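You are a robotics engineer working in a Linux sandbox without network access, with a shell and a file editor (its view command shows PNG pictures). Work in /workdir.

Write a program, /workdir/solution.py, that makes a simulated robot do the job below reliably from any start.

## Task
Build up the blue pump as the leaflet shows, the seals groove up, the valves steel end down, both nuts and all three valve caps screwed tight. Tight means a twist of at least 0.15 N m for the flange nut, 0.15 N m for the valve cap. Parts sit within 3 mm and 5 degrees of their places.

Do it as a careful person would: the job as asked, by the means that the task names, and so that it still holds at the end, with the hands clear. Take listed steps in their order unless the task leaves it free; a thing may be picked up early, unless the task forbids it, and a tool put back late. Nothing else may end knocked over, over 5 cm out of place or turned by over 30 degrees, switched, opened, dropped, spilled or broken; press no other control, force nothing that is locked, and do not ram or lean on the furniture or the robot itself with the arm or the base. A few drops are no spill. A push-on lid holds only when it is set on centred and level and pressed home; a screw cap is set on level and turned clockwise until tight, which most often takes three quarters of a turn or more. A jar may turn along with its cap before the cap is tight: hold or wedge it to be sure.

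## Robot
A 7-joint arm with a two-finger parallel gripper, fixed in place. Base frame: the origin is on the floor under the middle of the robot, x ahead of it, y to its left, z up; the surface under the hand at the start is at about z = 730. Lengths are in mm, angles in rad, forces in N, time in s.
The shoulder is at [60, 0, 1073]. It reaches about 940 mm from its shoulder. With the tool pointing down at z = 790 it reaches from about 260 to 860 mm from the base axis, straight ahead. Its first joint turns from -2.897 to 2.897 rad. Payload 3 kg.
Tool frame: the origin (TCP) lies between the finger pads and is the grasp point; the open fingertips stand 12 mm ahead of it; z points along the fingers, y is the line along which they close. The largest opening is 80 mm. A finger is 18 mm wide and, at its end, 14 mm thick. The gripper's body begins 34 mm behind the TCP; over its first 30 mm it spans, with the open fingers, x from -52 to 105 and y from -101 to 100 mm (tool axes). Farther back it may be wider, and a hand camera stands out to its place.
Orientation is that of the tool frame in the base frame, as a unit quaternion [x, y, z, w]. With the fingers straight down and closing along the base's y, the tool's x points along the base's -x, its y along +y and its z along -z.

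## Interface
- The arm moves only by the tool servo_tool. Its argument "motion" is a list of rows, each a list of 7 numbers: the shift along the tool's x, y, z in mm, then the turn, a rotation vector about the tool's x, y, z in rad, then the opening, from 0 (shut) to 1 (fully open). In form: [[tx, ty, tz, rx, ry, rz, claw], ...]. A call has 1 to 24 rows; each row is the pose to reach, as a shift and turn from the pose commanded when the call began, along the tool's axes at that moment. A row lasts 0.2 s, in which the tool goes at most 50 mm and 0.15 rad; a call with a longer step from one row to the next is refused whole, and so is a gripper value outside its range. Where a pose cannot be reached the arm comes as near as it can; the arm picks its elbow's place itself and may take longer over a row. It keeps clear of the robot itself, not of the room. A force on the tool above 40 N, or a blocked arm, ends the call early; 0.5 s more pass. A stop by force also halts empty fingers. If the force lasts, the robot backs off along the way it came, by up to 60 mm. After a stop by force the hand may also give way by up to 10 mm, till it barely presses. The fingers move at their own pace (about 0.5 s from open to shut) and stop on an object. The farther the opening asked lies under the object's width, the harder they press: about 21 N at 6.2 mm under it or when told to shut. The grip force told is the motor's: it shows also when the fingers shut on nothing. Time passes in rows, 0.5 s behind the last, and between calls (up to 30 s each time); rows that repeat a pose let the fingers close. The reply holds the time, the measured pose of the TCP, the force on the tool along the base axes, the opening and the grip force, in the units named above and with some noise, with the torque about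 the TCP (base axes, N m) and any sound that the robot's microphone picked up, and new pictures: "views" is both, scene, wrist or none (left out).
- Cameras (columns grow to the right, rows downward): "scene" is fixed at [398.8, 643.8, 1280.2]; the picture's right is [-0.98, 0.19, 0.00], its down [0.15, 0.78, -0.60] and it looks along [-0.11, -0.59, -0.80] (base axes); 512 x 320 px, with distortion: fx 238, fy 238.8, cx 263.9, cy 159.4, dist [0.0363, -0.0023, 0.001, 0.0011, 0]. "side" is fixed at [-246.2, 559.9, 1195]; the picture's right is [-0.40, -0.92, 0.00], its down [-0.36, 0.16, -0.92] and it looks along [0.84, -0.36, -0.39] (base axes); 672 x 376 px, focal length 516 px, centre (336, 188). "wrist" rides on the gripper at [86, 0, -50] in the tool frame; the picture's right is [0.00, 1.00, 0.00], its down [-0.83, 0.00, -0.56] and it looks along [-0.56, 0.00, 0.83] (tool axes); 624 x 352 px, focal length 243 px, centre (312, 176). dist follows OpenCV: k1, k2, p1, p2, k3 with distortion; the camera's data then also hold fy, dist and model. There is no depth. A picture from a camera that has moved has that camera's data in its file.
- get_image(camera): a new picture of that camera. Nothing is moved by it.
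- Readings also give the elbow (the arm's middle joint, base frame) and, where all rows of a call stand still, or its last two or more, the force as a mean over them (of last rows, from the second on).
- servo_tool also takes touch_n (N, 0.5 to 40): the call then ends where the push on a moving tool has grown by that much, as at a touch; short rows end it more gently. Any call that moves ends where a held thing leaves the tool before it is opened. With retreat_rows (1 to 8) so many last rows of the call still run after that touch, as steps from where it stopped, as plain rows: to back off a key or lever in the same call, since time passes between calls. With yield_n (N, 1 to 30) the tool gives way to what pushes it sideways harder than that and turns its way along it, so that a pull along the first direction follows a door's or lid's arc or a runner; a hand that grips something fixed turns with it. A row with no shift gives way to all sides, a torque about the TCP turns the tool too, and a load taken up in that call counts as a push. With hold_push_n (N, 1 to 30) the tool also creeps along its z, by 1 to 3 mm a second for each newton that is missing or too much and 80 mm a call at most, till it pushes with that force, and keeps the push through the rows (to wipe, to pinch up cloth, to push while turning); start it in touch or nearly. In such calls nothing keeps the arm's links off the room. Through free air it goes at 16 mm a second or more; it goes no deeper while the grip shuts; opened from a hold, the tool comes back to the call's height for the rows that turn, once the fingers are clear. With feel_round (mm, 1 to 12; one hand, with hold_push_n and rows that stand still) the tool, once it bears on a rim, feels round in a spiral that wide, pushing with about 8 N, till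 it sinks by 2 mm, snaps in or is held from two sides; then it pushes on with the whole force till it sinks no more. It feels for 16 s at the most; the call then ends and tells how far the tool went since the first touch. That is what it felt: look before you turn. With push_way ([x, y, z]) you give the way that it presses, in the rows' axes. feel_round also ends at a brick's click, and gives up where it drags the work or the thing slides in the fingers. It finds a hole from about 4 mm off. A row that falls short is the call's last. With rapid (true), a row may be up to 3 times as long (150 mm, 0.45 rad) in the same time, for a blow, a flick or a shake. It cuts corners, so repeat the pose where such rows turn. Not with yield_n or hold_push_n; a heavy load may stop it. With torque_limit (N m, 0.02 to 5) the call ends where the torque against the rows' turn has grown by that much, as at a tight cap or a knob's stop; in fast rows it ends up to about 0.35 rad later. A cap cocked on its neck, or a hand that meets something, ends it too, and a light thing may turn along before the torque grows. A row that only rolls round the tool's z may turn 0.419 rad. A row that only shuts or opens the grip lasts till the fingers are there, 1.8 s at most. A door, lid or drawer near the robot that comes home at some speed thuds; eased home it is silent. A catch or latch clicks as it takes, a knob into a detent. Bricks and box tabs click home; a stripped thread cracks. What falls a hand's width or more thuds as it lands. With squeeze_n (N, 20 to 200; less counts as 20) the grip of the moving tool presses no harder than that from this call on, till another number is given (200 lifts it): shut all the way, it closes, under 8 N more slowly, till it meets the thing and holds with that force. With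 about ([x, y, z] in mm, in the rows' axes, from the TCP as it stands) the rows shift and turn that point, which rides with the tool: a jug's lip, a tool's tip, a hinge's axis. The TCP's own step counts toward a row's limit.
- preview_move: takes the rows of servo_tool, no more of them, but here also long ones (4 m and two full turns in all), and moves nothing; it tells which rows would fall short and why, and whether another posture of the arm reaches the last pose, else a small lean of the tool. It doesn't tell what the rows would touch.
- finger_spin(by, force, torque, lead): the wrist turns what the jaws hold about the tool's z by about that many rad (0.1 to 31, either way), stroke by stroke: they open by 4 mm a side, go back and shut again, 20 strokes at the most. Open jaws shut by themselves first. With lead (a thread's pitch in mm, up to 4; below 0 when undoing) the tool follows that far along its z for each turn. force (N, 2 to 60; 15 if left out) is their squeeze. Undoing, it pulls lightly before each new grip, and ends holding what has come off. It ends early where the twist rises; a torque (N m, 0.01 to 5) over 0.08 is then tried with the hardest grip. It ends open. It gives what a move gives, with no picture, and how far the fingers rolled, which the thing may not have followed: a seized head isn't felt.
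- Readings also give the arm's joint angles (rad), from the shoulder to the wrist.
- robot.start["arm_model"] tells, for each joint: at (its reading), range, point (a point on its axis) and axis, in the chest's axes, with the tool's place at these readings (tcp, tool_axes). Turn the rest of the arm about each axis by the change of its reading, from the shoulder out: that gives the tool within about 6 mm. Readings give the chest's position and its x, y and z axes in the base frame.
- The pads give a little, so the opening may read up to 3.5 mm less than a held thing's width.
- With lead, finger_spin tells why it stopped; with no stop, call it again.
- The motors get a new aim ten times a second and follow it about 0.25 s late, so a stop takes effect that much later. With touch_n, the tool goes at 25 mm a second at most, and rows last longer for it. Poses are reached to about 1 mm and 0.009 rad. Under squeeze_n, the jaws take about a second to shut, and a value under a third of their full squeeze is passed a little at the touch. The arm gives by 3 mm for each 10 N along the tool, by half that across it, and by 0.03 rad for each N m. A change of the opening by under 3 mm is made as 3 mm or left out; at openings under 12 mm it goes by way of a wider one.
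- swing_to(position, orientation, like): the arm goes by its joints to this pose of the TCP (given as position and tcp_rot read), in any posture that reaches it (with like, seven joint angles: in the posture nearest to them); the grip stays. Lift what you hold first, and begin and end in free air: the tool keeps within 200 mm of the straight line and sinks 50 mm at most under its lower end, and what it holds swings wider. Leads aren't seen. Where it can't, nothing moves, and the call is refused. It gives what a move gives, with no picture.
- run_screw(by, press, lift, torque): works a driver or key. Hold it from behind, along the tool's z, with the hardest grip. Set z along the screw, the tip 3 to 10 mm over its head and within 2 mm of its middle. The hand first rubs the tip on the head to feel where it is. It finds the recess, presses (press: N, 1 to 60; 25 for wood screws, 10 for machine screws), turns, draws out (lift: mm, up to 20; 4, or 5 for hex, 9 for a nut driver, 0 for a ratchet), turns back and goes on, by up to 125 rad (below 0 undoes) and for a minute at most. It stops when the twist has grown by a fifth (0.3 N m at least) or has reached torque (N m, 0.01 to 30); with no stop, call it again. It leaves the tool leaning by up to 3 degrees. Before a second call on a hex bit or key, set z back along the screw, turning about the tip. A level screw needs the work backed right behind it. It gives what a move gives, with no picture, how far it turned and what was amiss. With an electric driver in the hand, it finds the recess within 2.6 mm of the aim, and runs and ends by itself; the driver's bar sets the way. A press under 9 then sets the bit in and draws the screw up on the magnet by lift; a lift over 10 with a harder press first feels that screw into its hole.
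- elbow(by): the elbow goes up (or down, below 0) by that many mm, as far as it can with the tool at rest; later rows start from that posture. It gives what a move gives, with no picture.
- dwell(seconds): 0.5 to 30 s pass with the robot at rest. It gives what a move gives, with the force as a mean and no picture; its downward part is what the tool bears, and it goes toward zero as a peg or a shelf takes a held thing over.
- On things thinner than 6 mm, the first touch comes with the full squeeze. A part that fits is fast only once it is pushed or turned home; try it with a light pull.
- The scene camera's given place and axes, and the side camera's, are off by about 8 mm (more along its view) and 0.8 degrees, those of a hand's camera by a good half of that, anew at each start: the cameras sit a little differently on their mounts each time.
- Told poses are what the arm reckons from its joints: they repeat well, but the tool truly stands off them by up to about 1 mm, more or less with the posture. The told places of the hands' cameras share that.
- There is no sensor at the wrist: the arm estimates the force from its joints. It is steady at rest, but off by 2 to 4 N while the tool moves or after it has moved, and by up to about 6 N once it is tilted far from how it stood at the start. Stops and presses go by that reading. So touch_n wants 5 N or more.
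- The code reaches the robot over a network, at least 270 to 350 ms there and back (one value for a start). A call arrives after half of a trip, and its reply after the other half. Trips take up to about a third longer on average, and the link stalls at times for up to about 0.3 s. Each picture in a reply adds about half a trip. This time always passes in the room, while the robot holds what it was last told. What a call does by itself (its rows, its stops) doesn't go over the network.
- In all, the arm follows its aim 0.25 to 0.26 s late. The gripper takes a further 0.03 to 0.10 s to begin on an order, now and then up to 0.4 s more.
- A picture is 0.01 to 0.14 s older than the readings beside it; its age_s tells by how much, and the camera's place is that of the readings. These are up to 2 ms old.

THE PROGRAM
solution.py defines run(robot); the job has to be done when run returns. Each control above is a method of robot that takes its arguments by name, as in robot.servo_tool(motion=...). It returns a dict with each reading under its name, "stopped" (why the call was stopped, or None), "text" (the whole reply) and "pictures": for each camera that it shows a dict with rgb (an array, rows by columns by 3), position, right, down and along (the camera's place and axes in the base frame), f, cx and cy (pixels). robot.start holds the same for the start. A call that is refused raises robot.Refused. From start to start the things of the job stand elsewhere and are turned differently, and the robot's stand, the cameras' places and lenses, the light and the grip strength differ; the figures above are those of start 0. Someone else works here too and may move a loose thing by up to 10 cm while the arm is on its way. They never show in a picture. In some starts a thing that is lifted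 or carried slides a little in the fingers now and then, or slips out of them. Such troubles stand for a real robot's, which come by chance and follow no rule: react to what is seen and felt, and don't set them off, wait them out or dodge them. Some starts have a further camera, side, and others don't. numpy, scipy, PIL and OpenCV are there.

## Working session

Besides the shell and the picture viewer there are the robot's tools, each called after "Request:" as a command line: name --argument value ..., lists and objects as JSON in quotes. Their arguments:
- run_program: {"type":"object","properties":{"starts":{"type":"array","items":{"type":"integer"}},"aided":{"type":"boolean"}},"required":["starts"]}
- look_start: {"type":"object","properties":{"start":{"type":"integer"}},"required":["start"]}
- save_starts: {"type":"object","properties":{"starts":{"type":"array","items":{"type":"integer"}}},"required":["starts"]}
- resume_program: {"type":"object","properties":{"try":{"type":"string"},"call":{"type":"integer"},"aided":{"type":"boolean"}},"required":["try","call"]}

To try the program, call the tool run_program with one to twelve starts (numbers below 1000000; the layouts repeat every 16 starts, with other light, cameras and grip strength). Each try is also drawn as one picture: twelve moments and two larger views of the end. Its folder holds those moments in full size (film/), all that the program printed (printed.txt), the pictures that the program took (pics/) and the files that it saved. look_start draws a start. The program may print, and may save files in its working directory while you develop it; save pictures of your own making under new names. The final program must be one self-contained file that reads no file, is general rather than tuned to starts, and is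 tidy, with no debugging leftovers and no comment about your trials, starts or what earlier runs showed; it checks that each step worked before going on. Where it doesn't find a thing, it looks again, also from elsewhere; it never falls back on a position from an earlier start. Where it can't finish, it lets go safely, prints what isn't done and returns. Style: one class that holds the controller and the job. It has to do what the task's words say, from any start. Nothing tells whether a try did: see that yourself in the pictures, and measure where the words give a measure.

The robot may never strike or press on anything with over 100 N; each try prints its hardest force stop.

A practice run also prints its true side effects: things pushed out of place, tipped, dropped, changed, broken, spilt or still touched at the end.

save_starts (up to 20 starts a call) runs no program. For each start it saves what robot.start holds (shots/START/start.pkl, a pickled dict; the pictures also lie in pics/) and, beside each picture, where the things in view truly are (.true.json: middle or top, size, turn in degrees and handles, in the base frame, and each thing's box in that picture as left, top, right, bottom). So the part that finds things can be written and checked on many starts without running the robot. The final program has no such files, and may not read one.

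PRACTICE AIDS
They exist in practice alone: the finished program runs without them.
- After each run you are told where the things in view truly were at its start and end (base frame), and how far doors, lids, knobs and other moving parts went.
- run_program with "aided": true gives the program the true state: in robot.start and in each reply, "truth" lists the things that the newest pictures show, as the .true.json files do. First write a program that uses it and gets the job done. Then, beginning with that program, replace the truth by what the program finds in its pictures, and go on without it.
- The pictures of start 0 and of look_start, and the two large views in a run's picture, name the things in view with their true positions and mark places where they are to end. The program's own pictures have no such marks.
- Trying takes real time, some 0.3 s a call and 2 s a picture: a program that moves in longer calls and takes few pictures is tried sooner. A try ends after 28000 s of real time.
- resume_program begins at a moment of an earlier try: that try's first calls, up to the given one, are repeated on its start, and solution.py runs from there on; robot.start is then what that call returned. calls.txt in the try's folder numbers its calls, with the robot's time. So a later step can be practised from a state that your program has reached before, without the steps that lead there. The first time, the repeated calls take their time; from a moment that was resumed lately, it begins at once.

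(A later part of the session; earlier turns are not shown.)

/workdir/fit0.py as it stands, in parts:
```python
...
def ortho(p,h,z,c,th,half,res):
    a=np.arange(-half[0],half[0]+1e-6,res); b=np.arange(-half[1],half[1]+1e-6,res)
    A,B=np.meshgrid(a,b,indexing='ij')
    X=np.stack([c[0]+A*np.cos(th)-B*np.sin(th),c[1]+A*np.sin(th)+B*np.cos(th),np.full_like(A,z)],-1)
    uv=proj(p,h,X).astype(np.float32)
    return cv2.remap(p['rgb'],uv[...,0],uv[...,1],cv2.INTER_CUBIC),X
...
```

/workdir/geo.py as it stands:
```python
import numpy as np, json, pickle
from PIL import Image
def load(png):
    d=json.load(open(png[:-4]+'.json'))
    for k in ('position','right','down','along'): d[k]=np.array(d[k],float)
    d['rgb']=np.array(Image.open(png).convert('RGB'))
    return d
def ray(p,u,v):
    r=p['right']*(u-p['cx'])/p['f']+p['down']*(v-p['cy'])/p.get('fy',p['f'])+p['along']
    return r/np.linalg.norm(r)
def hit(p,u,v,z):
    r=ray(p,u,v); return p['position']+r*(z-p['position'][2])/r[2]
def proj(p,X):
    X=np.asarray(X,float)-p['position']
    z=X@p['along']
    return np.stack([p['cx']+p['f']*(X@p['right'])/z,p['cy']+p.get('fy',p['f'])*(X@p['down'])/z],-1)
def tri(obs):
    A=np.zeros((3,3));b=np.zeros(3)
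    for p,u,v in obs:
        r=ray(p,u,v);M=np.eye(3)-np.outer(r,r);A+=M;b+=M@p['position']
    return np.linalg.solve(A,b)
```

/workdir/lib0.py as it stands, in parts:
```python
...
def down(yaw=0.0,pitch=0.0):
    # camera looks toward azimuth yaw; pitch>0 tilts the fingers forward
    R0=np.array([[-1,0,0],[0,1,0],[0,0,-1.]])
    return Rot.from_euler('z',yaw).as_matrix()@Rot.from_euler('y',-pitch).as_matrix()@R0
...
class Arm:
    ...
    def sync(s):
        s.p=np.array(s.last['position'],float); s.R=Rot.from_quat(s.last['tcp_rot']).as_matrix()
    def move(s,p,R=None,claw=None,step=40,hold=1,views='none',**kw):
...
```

Request:
run_program --starts '[1]'

```text
start 1: the program ran to its end; ended at 16 s after 9 calls; force stops 0; side effects: none; picture: runs/007_start1/film.png
truly, at the start (base frame, mm): alloy pump head middle [484.0, -130.0, 755.0], turned 79.0 degrees; hollow dowel middle [572.0, 179.0, 736.0], turned 87.0 degrees; hollow dowel middle [471.0, 7.0, 736.0], turned -151.0 degrees; seal retainer middle [492.0, 94.0, 735.0], turned -165.0 degrees; cup seal middle [397.0, -13.0, 734.0], turned -1.0 degrees; cage valve middle [637.0, -318.0, 742.0], turned -132.0 degrees; seal retainer middle [400.0, 221.0, 735.0], turned -44.0 degrees; cup seal middle [713.0, 252.0, 734.0], turned 155.0 degrees; cage valve middle [662.0, -228.0, 742.0], turned -175.0 degrees; seal retainer middle [685.0, 79.0, 735.0], turned 40.0 degrees; cup seal middle [618.0, 194.0, 734.0], turned 13.0 degrees; cage valve middle [706.0, -166.0, 742.0], turned -68.0 degrees; flange nut middle [775.0, -242.0, 737.0], turned -50.0 degrees; flange nut middle [705.0, -10.0, 737.0], turned -148.0 degrees; valve cap middle [489.0, -274.0, 739.0], turned 167.0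 degrees; valve cap middle [609.0, -255.0, 739.0], turned -133.0 degrees
truly, at the end (base frame, mm): alloy pump head middle [484.0, -130.0, 755.0], turned 79.0 degrees; hollow dowel middle [572.0, 179.0, 736.0], turned 87.0 degrees; hollow dowel middle [471.0, 7.0, 736.0], turned -151.0 degrees; seal retainer middle [492.0, 94.0, 735.0], turned -165.0 degrees; cup seal middle [397.0, -13.0, 734.0], turned -1.0 degrees; cage valve middle [637.0, -318.0, 742.0], turned -132.0 degrees; seal retainer middle [400.0, 221.0, 735.0], turned -44.0 degrees; cup seal middle [713.0, 252.0, 734.0], turned 155.0 degrees; cage valve middle [662.0, -228.0, 742.0], turned -175.0 degrees; seal retainer middle [685.0, 79.0, 735.0], turned 40.0 degrees; cup seal middle [618.0, 194.0, 734.0], turned 13.0 degrees; cage valve middle [706.0, -166.0, 742.0], turned -68.0 degrees; flange nut middle [775.0, -242.0, 737.0], turned -50.0 degrees; flange nut middle [705.0, -10.0, 737.0], turned -148.0 degrees; valve cap middle [609.0, -255.0, 739.0], turned -133.0 degrees; valve cap middle [700.0, -62.0, 739.0], turned -178.0 degrees
[256.7, 315.2, 1046.2] [-0.312, 0.904, 0.276, -0.097]
[257.8, 314.9, 1045.2] [0.859, -0.418, -0.264, -0.129]
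[257.2, 315.7, 1045.8] [0.955, -0.058, -0.192, -0.219]
[257.6, 315.6, 1045.8] [0.904, 0.312, -0.095, -0.277]
```

View /workdir/v/b.png

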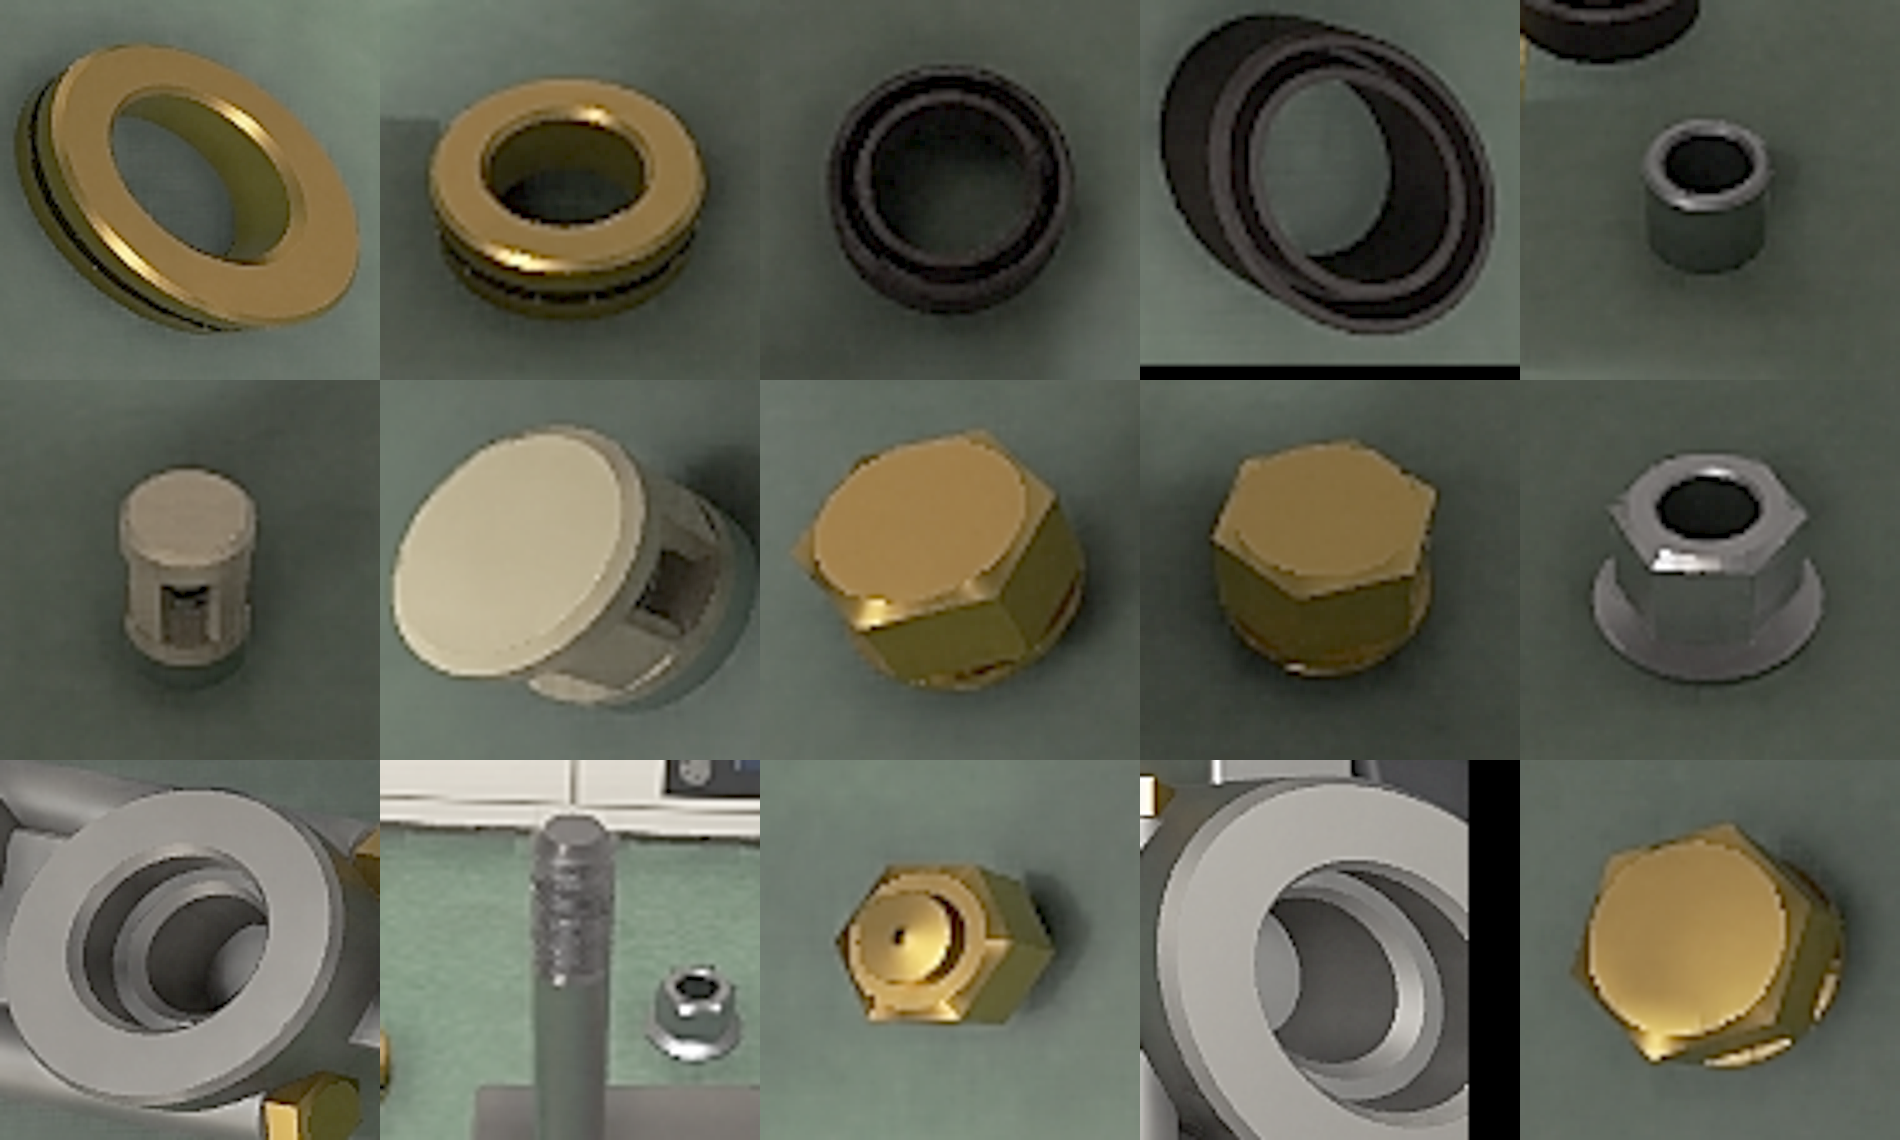

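```bash
cd /workdir; python3 -c "
from geo import *
import cv2,glob
from scipy.spatial.transform import Rotation as Rot
F=sorted(glob.glob('runs/007_start1/pics/*side.png'))[1:]
poses=[([256.7, 315.2, 1046.2],[-0.312, 0.904, 0.276, -0.097]),([257.8, 314.9, 1045.2],[0.859, -0.418, -0.264, -0.129]),([257.2, 315.7, 1045.8],[0.955, -0.058, -0.192, -0.219]),([257.6, 315.6, 1045.8],[0.904, 0.312, -0.095, -0.277])]
out=[]
for f,(t,q),ax in zip(F,poses,(0,1,1,0)):
    p=load(f);R=Rot.from_quat(q).as_matrix()
    A,B=np.meshgrid(np.arange(-130,130,.28),np.arange(-150,30,.28))
    X=np.array(t)+A[...,None]*R[:,ax]+B[...,None]*R[:,2]
    uv=proj(p,X).astype(np.float32)
    o=cv2.remap(p['rgb'],uv[...,0],uv[...,1],cv2.INTER_CUBIC)[...,::-1].copy()
    for a in range(-120,130,20):
        cv2.line(o,(int((a+130)/.28),0),(int((a+130)/.28),700),(0,255,255) if a==0 else (0,120,0),1); cv2.putText(o,str(a),(int((a+130)/.28),12),0,.4,(0,0,255))
    for b in range(-140,30,20):
        cv2.line(o,(0,int((b+150)/.28)),(1000,int((b+150)/.28)),(0,255,255) if b==0 else (0,120,0),1); cv2.putText(o,str(b),(0,int((b+150)/.28)),0,.4,(0,0,255))
    out.append(o)
cv2.imwrite('v/a.png',np.vstack([np.hstack(out[:2]),np.hstack(out[2:])]))
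"
```

```text
(no output)
```

View /workdir/v/a.png

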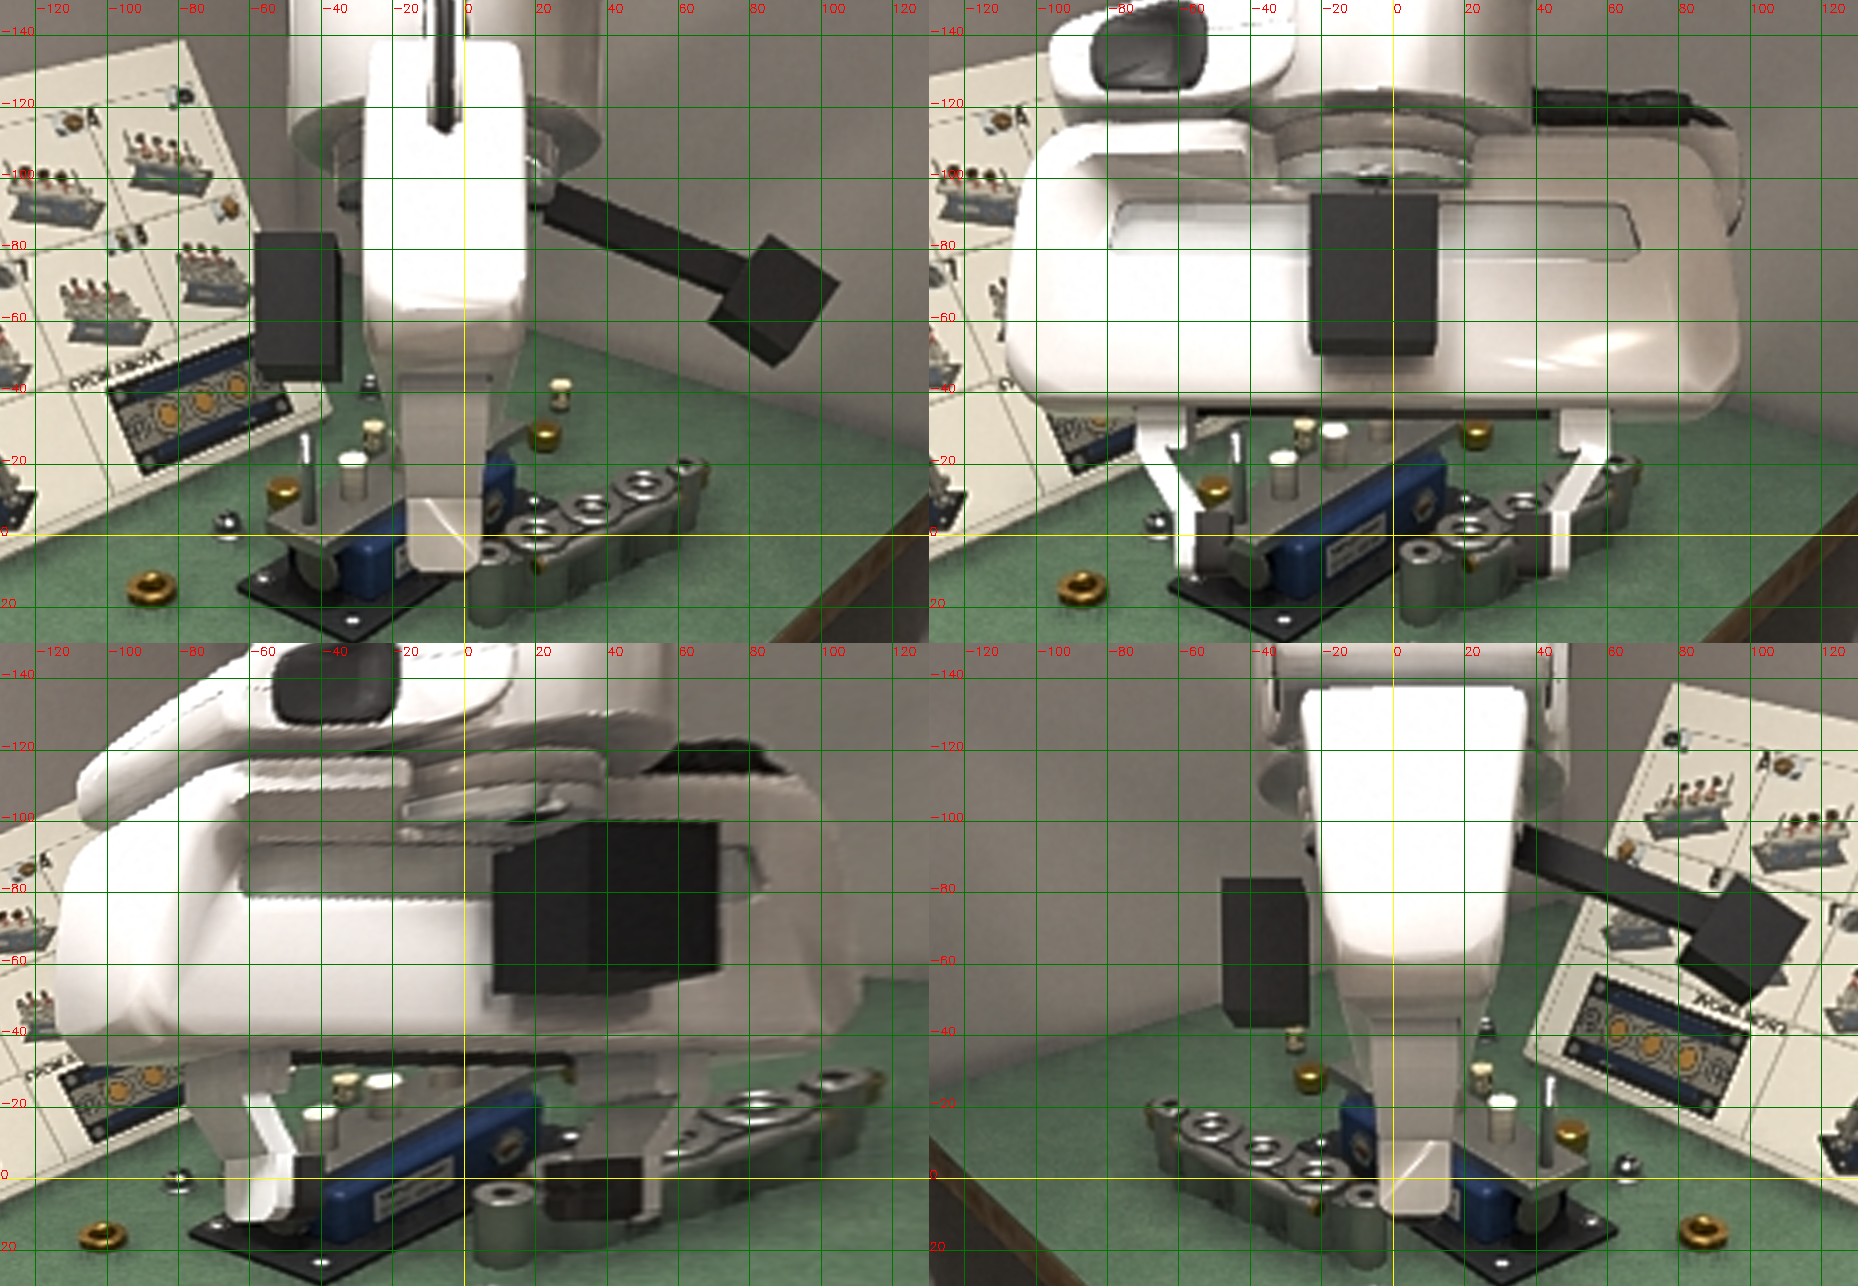

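```bash
cd /workdir; cat > t2.py <<'EOF'
from fit0 import *
x=json.load(open('v/cal1.json')); h=np.array([x['h%d'%i] for i in range(7)])
P='runs/006_start1/pics/'
L=[('029',492,94,740),('040',492,94,740),('035',397,-13,738),('042',572,179,742),('040',572,179,742),('049',637,-318,754),('056',489,-274,749),('053',489,-274,730),('063',775,-242,744),('063',775,-242,730),('068',484,-130,779),('056',474.5,-179,779),('056',466.4,-220.3,779),('072',595,22.6,855),('072',595,-19.4,818.5)]
out=[]
for n,a,b,z in L:
    p=load(P+n+'_wrist.png'); o,X=ortho(p,h,z,(a,b),0,(23,23),.125)
    o=(255*(o[::-1,::-1,::-1]/255.)**.6).astype(np.uint8).copy()
    for k in range(-20,21,5):
        c=int(184+k*8)
        for j in range(-20,21,5): cv2.circle(o,(c,int(184+j*8)),1,(0,0,255) if k*j else (255,255,0),-1)
    cv2.putText(o,f'{n} z{z}',(2,12),0,.45,(0,255,255)); out.append(o)
cv2.imwrite('v/a.png',np.vstack([np.hstack(out[i*5:i*5+5]) for i in range(3)]))
p=load(P+'068_wrist.png'); o,X=ortho(p,h,779,(484,-130),np.radians(-11),(40,115),.125)
o=o[::-1,::-1,::-1].copy()
for k in range(-110,111,10):
    for j in range(-30,31,10): cv2.circle(o,(int(920+k*8),int(320+j*8)),1,(0,0,255),-1)
p=load(P+'067_wrist.png'); th=np.radians(-11)
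A,B=np.meshgrid(np.arange(115,-115.01,-.125),np.arange(790,720,-.125))
X=np.stack([484-22*np.cos(th)-A*np.sin(th),-130-22*np.sin(th)+A*np.cos(th),B],-1); uv=proj(p,h,X).astype(np.float32)
o2=(255*(cv2.remap(p['rgb'],uv[...,0],uv[...,1],cv2.INTER_CUBIC)[...,::-1]/255.)**.6).astype(np.uint8).copy()
for k in range(-110,111,10):
    for j in range(0,70,10): cv2.circle(o2,(int(920+k*8),int(j*8)),1,(0,0,255),-1)
cv2.imwrite('v/b.png',np.vstack([o,o2]))
EOF
python3 t2.py
```

```text
(no output)
```

View /workdir/v/a.png

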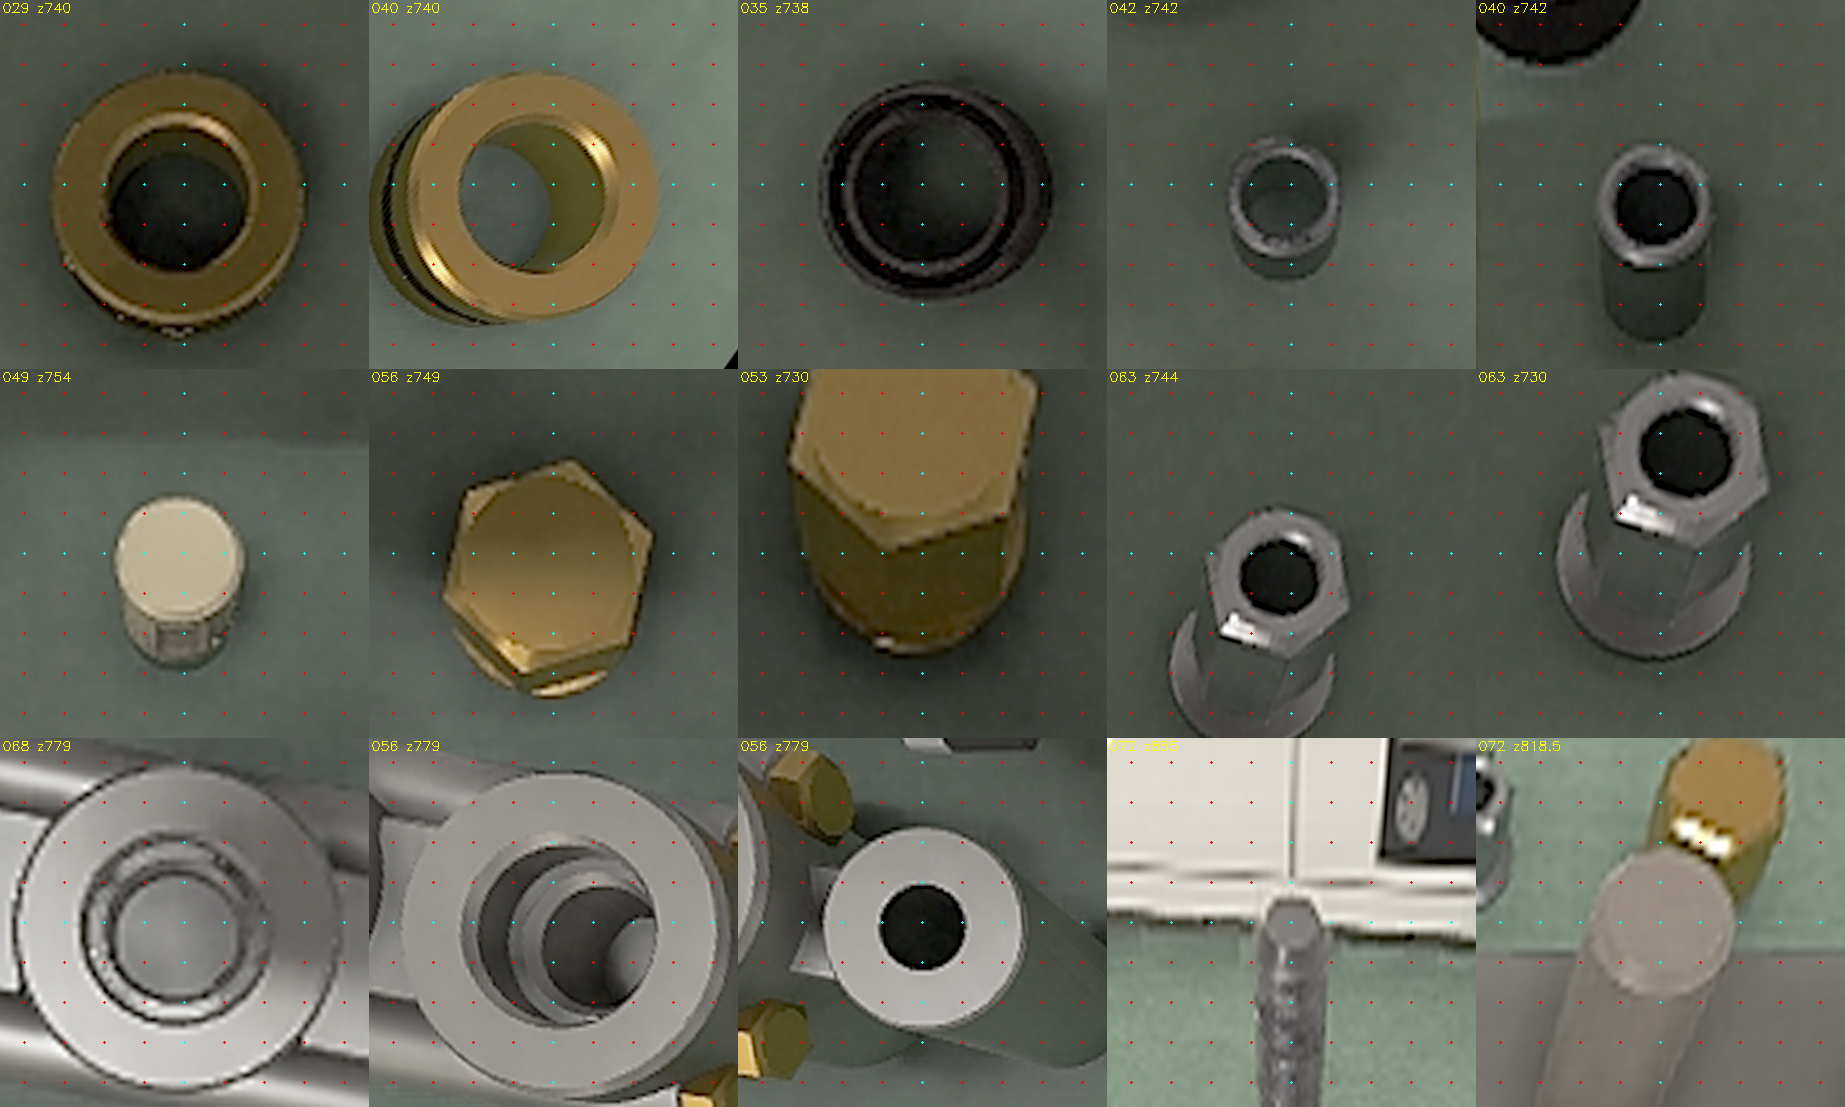

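View /workdir/v/b.png

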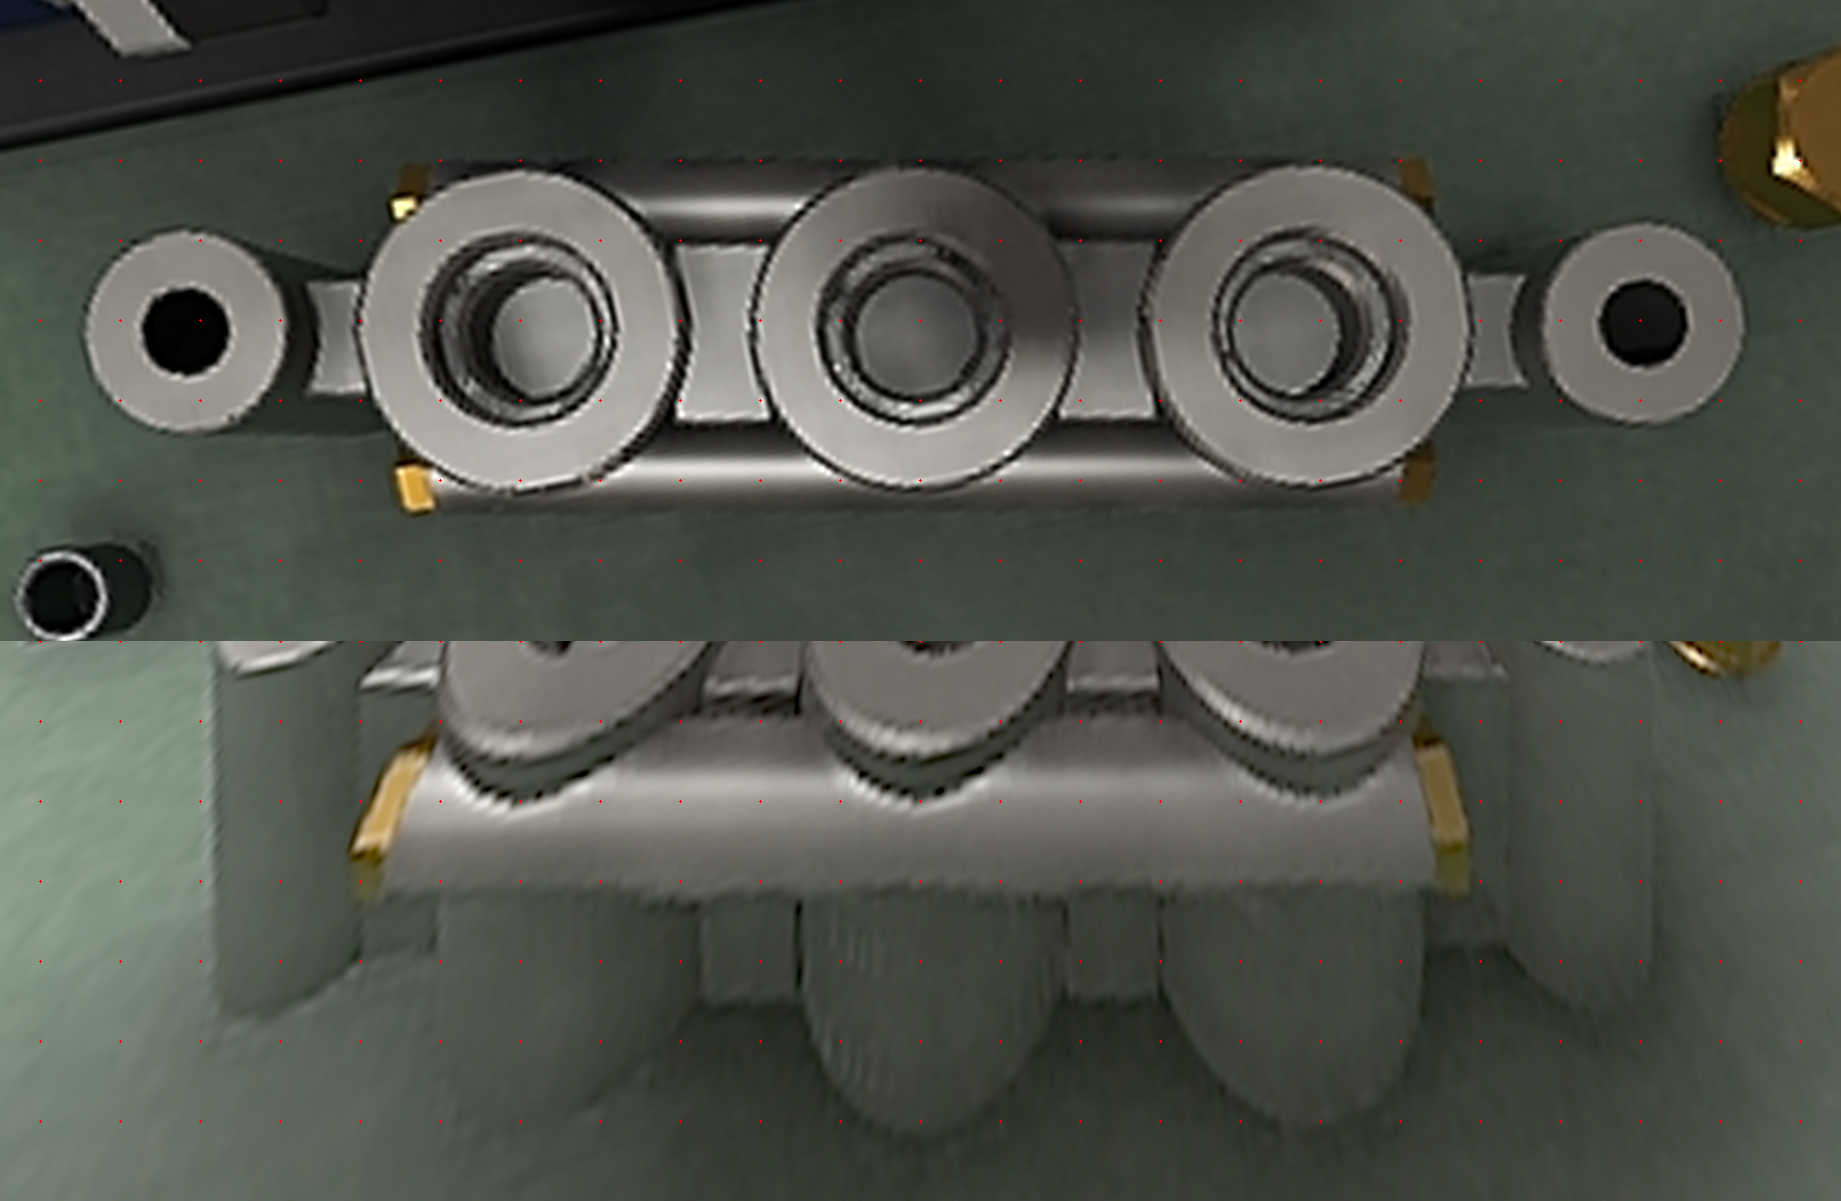

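```bash
cd /workdir; cat > devlog.py <<'EOF'

# ---- development logging ----
import pickle as _pk, time as _tm
class _Log:
    def __init__(s,robot):
        s._r=robot; s.start=robot.start; s.Refused=robot.Refused; s.calls=[('start',{},s._strip(robot.start))]
    def _strip(s,r):
        return r
    def __getattr__(s,name):
        f=getattr(s._r,name)
        def g(**kw):
            try: r=f(**kw)
            except s.Refused as e:
                s.calls.append((name,kw,{'refused':str(e)})); raise
            s.calls.append((name,kw,r)); return r
        return g
    def save(s):
        import copy
        out=[]
        for n,kw,r in s.calls:
            r=dict(r)
            if r.get('pictures'): r['pictures']={c:{k:v for k,v in p.items() if k in ('position','right','down','along','f','fy','cx','cy','dist','age_s')} for c,p in r['pictures'].items()}
            out.append((n,kw,r))
        _pk.dump(out,open('log.pkl','wb'))
_run=run
def run(robot):
    L=_Log(robot)
    try: _run(L)
    finally: L.save()
EOF
cat lib0.py | sed "s/        print('look'.*//" > solution.py; cat >> solution.py <<'EOF'
def run(robot):
    a=Arm(robot); out=open('out.txt','w')
    def P(*x): print(*x,file=out,flush=True)
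    def fix(p,R,n=3,tag=''):
        for i in range(n):
            r=a.last; pm=np.array(r['position']); Rm=Rot.from_quat(r['tcp_rot']).as_matrix()
            d=Rm.T@(p-pm); w=Rot.from_matrix(Rm.T@R).as_rotvec()
            P(tag,i,'err',np.round(p-pm,2),np.round(w,4),'F',r['wrist_force'],r.get('mean force'),r['time_s'])
            a.last=robot.servo_tool(motion=[[*map(float,d),*map(float,w),a.claw]]*2)
        a.sync()
    rng=np.random.default_rng(0)
    for k in range(6):
        p=np.array([560,-69,930.])+rng.uniform(-1,1,3)*[80,150,20]; R=down(rng.uniform(-1.5,1.5))
        a.move(p,R,hold=0); fix(p,R,4,f'm{k}')
        pic=robot.get_image(camera='wrist'); w=pic['pictures']['wrist']; Rm=Rot.from_quat(a.last['tcp_rot']).as_matrix()
        P('cam',np.round(Rm.T@(w['position']-a.last['position']),2),np.round(Rm.T@w['along'],4),np.round(Rm.T@w['right'],4),list(pic.keys()))
    a.move([420,120,850],down(0),claw=0.3); p=np.array([420,120,760.]); a.move(p); fix(p,down(0),2)
    for k in range(10):
        a.last=robot.servo_tool(motion=[[0.2,0,0,0,0,0,.3]]*2); P('small',a.last['position'],a.last['wrist_force'])
    for t in (5,8):
        r=robot.servo_tool(motion=[[0,0,2.*k,0,0,0,.3] for k in range(1,13)],touch_n=t); P(r['text'])
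        r=robot.dwell(seconds=1); P(r['position'],r['wrist_force'],r.get('mean force'))
        r=robot.servo_tool(motion=[[0,0,-10,0,0,0,.3]]*3); P(r['position'],r['wrist_force'],r.get('mean force'))
    r=robot.servo_tool(motion=[[0,0,6,0,0,0,.3]]*3)
    for k in range(14):
        r=robot.servo_tool(motion=[[0,0,.7,0,0,0,.3]]*3); P('step',r['position'],r['wrist_force'],r.get('mean force'),r['moment'])
    r=robot.servo_tool(motion=[[0,0,-30,0,0,0,.3]]*3)
    r=robot.preview_move(motion=[[0,0,-100,0,0,0,1],[-500,0,-100,0,0,0,1]]); P(r)
    r=robot.preview_move(motion=[[0,0,-100,0,0,0,1],[-100,0,-100,0,0,0,1]]); P(r)
EOF
cat devlog.py >> solution.py
```

```text
(no output)
```

Request:
run_program --starts '[1]'

```text
start 1: the program ran to its end; ended at 105 s after 74 calls; force stops 1, the hardest at 40 N; side effects: none; picture: runs/008_start1/film.png
truly, at the start (base frame, mm): alloy pump head middle [484.0, -130.0, 755.0], turned 79.0 degrees; hollow dowel middle [572.0, 179.0, 736.0], turned 87.0 degrees; hollow dowel middle [471.0, 7.0, 736.0], turned -151.0 degrees; seal retainer middle [492.0, 94.0, 735.0], turned -165.0 degrees; cup seal middle [397.0, -13.0, 734.0], turned -1.0 degrees; cage valve middle [637.0, -318.0, 742.0], turned -132.0 degrees; seal retainer middle [400.0, 221.0, 735.0], turned -44.0 degrees; cup seal middle [713.0, 252.0, 734.0], turned 155.0 degrees; cage valve middle [662.0, -228.0, 742.0], turned -175.0 degrees; seal retainer middle [685.0, 79.0, 735.0], turned 40.0 degrees; cup seal middle [618.0, 194.0, 734.0], turned 13.0 degrees; cage valve middle [706.0, -166.0, 742.0], turned -68.0 degrees; flange nut middle [775.0, -242.0, 737.0], turned -50.0 degrees; flange nut middle [705.0, -10.0, 737.0],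 turned -148.0 degrees; valve cap middle [489.0, -274.0, 739.0], turned 167.0 degrees; valve cap middle [609.0, -255.0, 739.0], turned -133.0 degrees
truly, at the end (base frame, mm): alloy pump head middle [484.0, -130.0, 755.0], turned 79.0 degrees; hollow dowel middle [572.0, 179.0, 736.0], turned 87.0 degrees; hollow dowel middle [471.0, 7.0, 736.0], turned -151.0 degrees; seal retainer middle [492.0, 94.0, 735.0], turned -165.0 degrees; cup seal middle [397.0, -13.0, 734.0], turned -1.0 degrees; cage valve middle [637.0, -318.0, 742.0], turned -132.0 degrees; seal retainer middle [400.0, 221.0, 735.0], turned -44.0 degrees; cup seal middle [713.0, 252.0, 734.0], turned 155.0 degrees; cage valve middle [662.0, -228.0, 742.0], turned -175.0 degrees; seal retainer middle [685.0, 79.0, 735.0], turned 40.0 degrees; cup seal middle [618.0, 194.0, 734.0], turned 13.0 degrees; cage valve middle [706.0, -166.0, 742.0], turned -68.0 degrees; flange nut middle [775.0, -242.0, 737.0], turned -50.0 degrees; flange nut middle [705.0, -10.0, 737.0], turned -148.0 degrees; valve cap middle [489.0, -274.0, 739.0], turned 167.0 degrees; valve cap middle [609.0, -255.0, 739.0], turned -133.0 degrees
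```

```bash
cd /workdir; d=$(ls -d runs/* | tail -1); ls $d; cat $d/out.txt | cut -c1-700
```

```text
calls.txt
film
film.png
log.pkl
out.txt
pics
printed.txt
solution.py
m0 0 err [-0.89  0.24  0.14] [-0.0013 -0.0015 -0.    ] F [0.6, -1.3, 0.2] None 3.1
m0 1 err [ 1.01  0.14 -0.16] [ 0.0002 -0.0028  0.0028] F [-0.3, -0.8, -0.4] None 4.3
m0 2 err [-0.59 -0.16  0.14] [ 0.0027  0.003  -0.0044] F [-0.6, -1.1, 0.3] None 5.5
m0 3 err [ 0.61 -0.16  0.04] [ 0.0027  0.003  -0.0044] F [-0.4, -0.9, 0.7] None 6.7
cam [ 84.48  -0.16 -46.13] [-5.619e-01 -2.000e-04  8.273e-01] [-5.e-04  1.e+00  1.e-04] ['stopped', 'text', 'taken', 'pictures']
m1 0 err [ 0.02 -0.07 -0.13] [ 0.0008 -0.0082  0.0056] F [1.4, -1.3, 0.3] None 12.6
m1 1 err [-0.28  0.03 -0.03] [-0.0058  0.0043 -0.0051] F [1.0, -1.0, 0.6] None 13.9
m1 2 err [-0.28  0.13  0.07] [0.0031 0.0032 0.0031] F [0.4, -1.0, 0.2] None 15.2
m1 3 err [-0.38  0.03  0.07] [ 0.002  -0.0056 -0.0051] F [0.2, -0.9, 0.5] None 16.4
cam [ 84.91   0.59 -46.07] [-5.640e-01 -8.000e-04  8.257e-01] [-1.7e-03  1.0e+00 -2.0e-04] ['stopped', 'text', 'taken', 'pictures']
m2 0 err [ 0.48 -0.18  0.53] [ 0.0055  0.003  -0.0012] F [0.2, -0.6, 1.1] None 22.4
m2 1 err [0.28 0.32 0.33] [-0.0058  0.0026 -0.0012] F [0.4, -0.8, 1.1] None 23.6
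m2 2 err [-0.42 -0.28 -0.47] [ 0.0029 -0.0027 -0.0012] F [-0.2, -1.1, 0.5] None 24.8
m2 3 err [ 0.38  0.42 -0.37] [-0.0029  0.0027 -0.0012] F [-0.1, -1.2, 0.8] None 26.0
cam [ 84.57  -0.63 -46.26] [-5.616e-01 -8.000e-04  8.274e-01] [-7.0000e-04  1.0001e+00  5.0000e-04] ['stopped', 'text', 'taken', 'pictures']
m3 0 err [ 0.98  1.18 -1.41] [-0.0018  0.0009 -0.0035] F [1.2, 0.2, 0.3] None 30.1
m3 1 err [-0.72 -0.72  0.29] [-0.0018  0.0009 -0.0035] F [0.3, -0.4, 0.5] None 31.4
m3 2 err [ 0.28 -0.12  0.59] [-0.0008  0.0027  0.0055] F [-0.1, -0.9, 0.6] None 32.6
m3 3 err [ 0.18  0.08 -0.61] [-0.001  -0.0062 -0.0035] F [0.4, -1.0, 0.5] None 33.9
cam [ 84.9   -0.44 -46.41] [-0.5609  0.0023  0.8279] [-6.0000e-04  1.0001e+00 -3.1000e-03] ['stopped', 'text', 'taken', 'pictures']
m4 0 err [ 1.21 -0.36 -1.01] [ 0.004  -0.0005  0.0075] F [1.1, -2.2, 2.3] None 37.5
m4 1 err [-0.89  0.54 -0.41] [ 0.0007  0.006  -0.0046] F [2.2, -1.4, 3.3] None 38.8
m4 2 err [ 0.11 -0.46  0.79] [-0.0005 -0.004   0.0033] F [1.6, -1.6, 3.6] None 40.0
m4 3 err [ 0.01 -0.06 -0.41] [-0.0005 -0.004   0.0033] F [1.4, -1.5, 3.2] None 41.2
cam [ 8.511e+01  6.000e-02 -4.611e+01] [-5.640e-01 -1.000e-04  8.258e-01] [-0.0019  1.     -0.0013] ['stopped', 'text', 'taken', 'pictures']
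m5 0 err [0.53 0.18 1.22] [0.0026 0.0067 0.0042] F [-0.2, -0.4, 0.5] None 45.0
m5 1 err [0.33 0.18 0.02] [-0.0011 -0.0043 -0.0001] F [-0.9, -1.8, 0.6] None 46.2
m5 2 err [-0.27 -0.52  0.02] [ 0.0015  0.0024 -0.0001] F [-1.0, -1.5, 1.4] None 47.4
m5 3 err [0.43 0.38 0.12] [ 0.0015  0.0024 -0.0001] F [-1.1, -1.5, 1.7] None 48.7
cam [ 85.15   0.14 -46.07] [-5.653e-01 -4.000e-04  8.249e-01] [-1.2e-03  1.0e+00 -3.0e-04] ['stopped', 'text', 'taken', 'pictures']
 0 err [-1.8  1.1  0.5] [-0.006  0.004 -0.004] F [-0.5, -2.8, 2.7] None 54.6
 1 err [-0.5 -0.6  0.2] [ 0.002 -0.002  0.004] F [0.2, -3.6, 2.8] None 55.9
small [419.7, 119.8, 759.7] [0.1, -3.3, 2.5]
small [419.7, 119.8, 759.7] [0.2, -3.2, 2.5]
small [419.7, 119.8, 759.7] [0.1, -3.3, 2.5]
small [419.7, 119.8, 759.7] [0.2, -3.2, 2.5]
small [419.0, 120.8, 759.6] [0.1, -3.5, 2.5]
small [419.0, 120.8, 759.6] [0.1, -3.4, 2.5]
small [418.3, 119.8, 759.6] [0.3, -3.1, 2.9]
small [418.2, 119.8, 759.6] [0.3, -3.2, 2.9]
small [418.2, 119.8, 759.6] [0.3, -3.1, 2.9]
small [418.3, 119.8, 759.6] [0.2, -3.2, 2.8]
time_s: 72.6
position: [418.4, 120.4, 742.4]
tcp_rot: [0.003, 1.0, 0.001, -0.001]
wrist_force: [2.1, -1.3, 2.1]
moment: [-0.02, 0.31, 0.2]
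gripper_width: 24.0
grasp_force: 0.1
joint angles: [0.199, 0.407, 0.037, 2.705, -0.375, 0.033, 0.613]
elbow: [256.0, 43.0, 1331.0]
joints allow a turn about the tool's z of: [2.618, -4.887]
chest position: [-0.0, -0.2, 1073.2]
chest axes: [[1.0, 0.0, 0.0], [0.0, 1.0, 0.0], [0.0, 0.0, 1.0]]
stopped in row 11: the force on the tool changed by as much as was asked; the commanded pose now lies on the row's line, as far along as the tool got
[418.4, 120.3, 742.4] [2.2, -1.3, 1.6] [2.11, -1.29, 1.65]
[417.6, 119.8, 752.1] [2.0, -2.4, 0.8] [1.93, -2.28, 0.99]
time_s: 78.2
position: [418.0, 119.8, 742.3]
tcp_rot: [0.003, 1.0, 0.001, -0.001]
wrist_force: [1.4, -1.3, 2.4]
moment: [-0.06, 0.24, 0.12]
gripper_width: 24.0
grasp_force: 0.1
joint angles: [0.201, 0.405, 0.035, 2.707, -0.374, 0.031, 0.611]
elbow: [256.1, 43.0, 1331.2]
joints allow a turn about the tool's z of: [2.618, -4.887]
chest position: [-0.0, -0.2, 1073.2]
chest axes: [[1.0, 0.0, 0.0], [0.0, 1.0, 0.0], [0.0, 0.0, 1.0]]
stopped in row 7: the force on the tool changed by as much as was asked; the commanded pose now lies on the row's line, as far along as the tool got
[418.0, 119.8, 742.3] [1.5, -1.3, 2.0] [1.42, -1.35, 2.06]
[417.9, 119.8, 752.4] [1.0, -2.9, 1.8] [0.79, -3.0, 1.85]
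step [418.2, 119.7, 746.3] [-0.1, -3.1, 2.2] [-0.07, -3.12, 2.19] [0.25, 0.21, 0.04]
step [418.1, 119.9, 745.0] [-0.2, -3.0, 2.4] [-0.12, -2.95, 2.38] [0.21, 0.23, 0.02]
step [418.0, 119.8, 744.4] [-1.0, -3.2, 2.2] [-0.88, -3.16, 2.29] [0.16, 0.03, -0.01]
step [418.0, 119.7, 743.3] [-1.3, -3.3, 2.7] [-1.13, -3.31, 2.55] [0.26, -0.02, -0.01]
step [418.0, 119.7, 743.4] [-1.2, -3.3, 2.7] [-1.21, -3.3, 2.68] [0.26, -0.01, -0.01]
step [417.7, 119.7, 742.6] [-1.2, -2.9, 3.1] None [0.12, 0.08, -0.03]
step [417.8, 119.7, 742.5] [-1.9, -3.1, 5.7] [-1.92, -2.99, 5.69] [0.08, 0.06, -0.06]
step [417.8, 119.7, 742.5] [-1.9, -3.0, 5.8] [-1.96, -2.98, 5.88] [0.06, 0.09, -0.05]
step [417.8, 119.8, 742.5] [-2.7, -3.2, 8.8] [-2.69, -3.23, 8.84] [0.04, 0.07, -0.06]
step [417.8, 119.8, 742.5] [-3.4, -3.5, 11.9] [-3.44, -3.6, 11.97] [0.03, 0.11, -0.06]
step [417.8, 119.8, 742.5] [-3.4, -3.5, 11.8] [-3.38, -3.57, 11.87] [0.03, 0.09, -0.05]
step [417.8, 119.8, 742.5] [-4.1, -3.8, 14.8] [-4.09, -3.82, 14.74] [0.03, 0.11, -0.06]
step [417.8, 119.8, 742.5] [-4.9, -4.0, 17.7] [-4.82, -4.07, 17.75] [0.01, 0.13, -0.06]
step [417.8, 119.8, 742.5] [-4.8, -4.1, 17.8] [-4.76, -4.04, 17.67] [0.02, 0.13, -0.06]
{'stopped': None, 'text': 'would fall short: row 2 (row 2: the arm is stretched; short by 59.0 mm and 0.0 rad; no clear posture reaches the last pose from here)', 'would fall short': 'row 2 (row 2: the arm is stretched; short by 59.0 mm and 0.0 rad; no clear posture reaches the last pose from here)', 'pictures': {}}
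{'stopped': None, 'text': 'every row is in reach', 'every row is in reach': '', 'pictures': {}}
```

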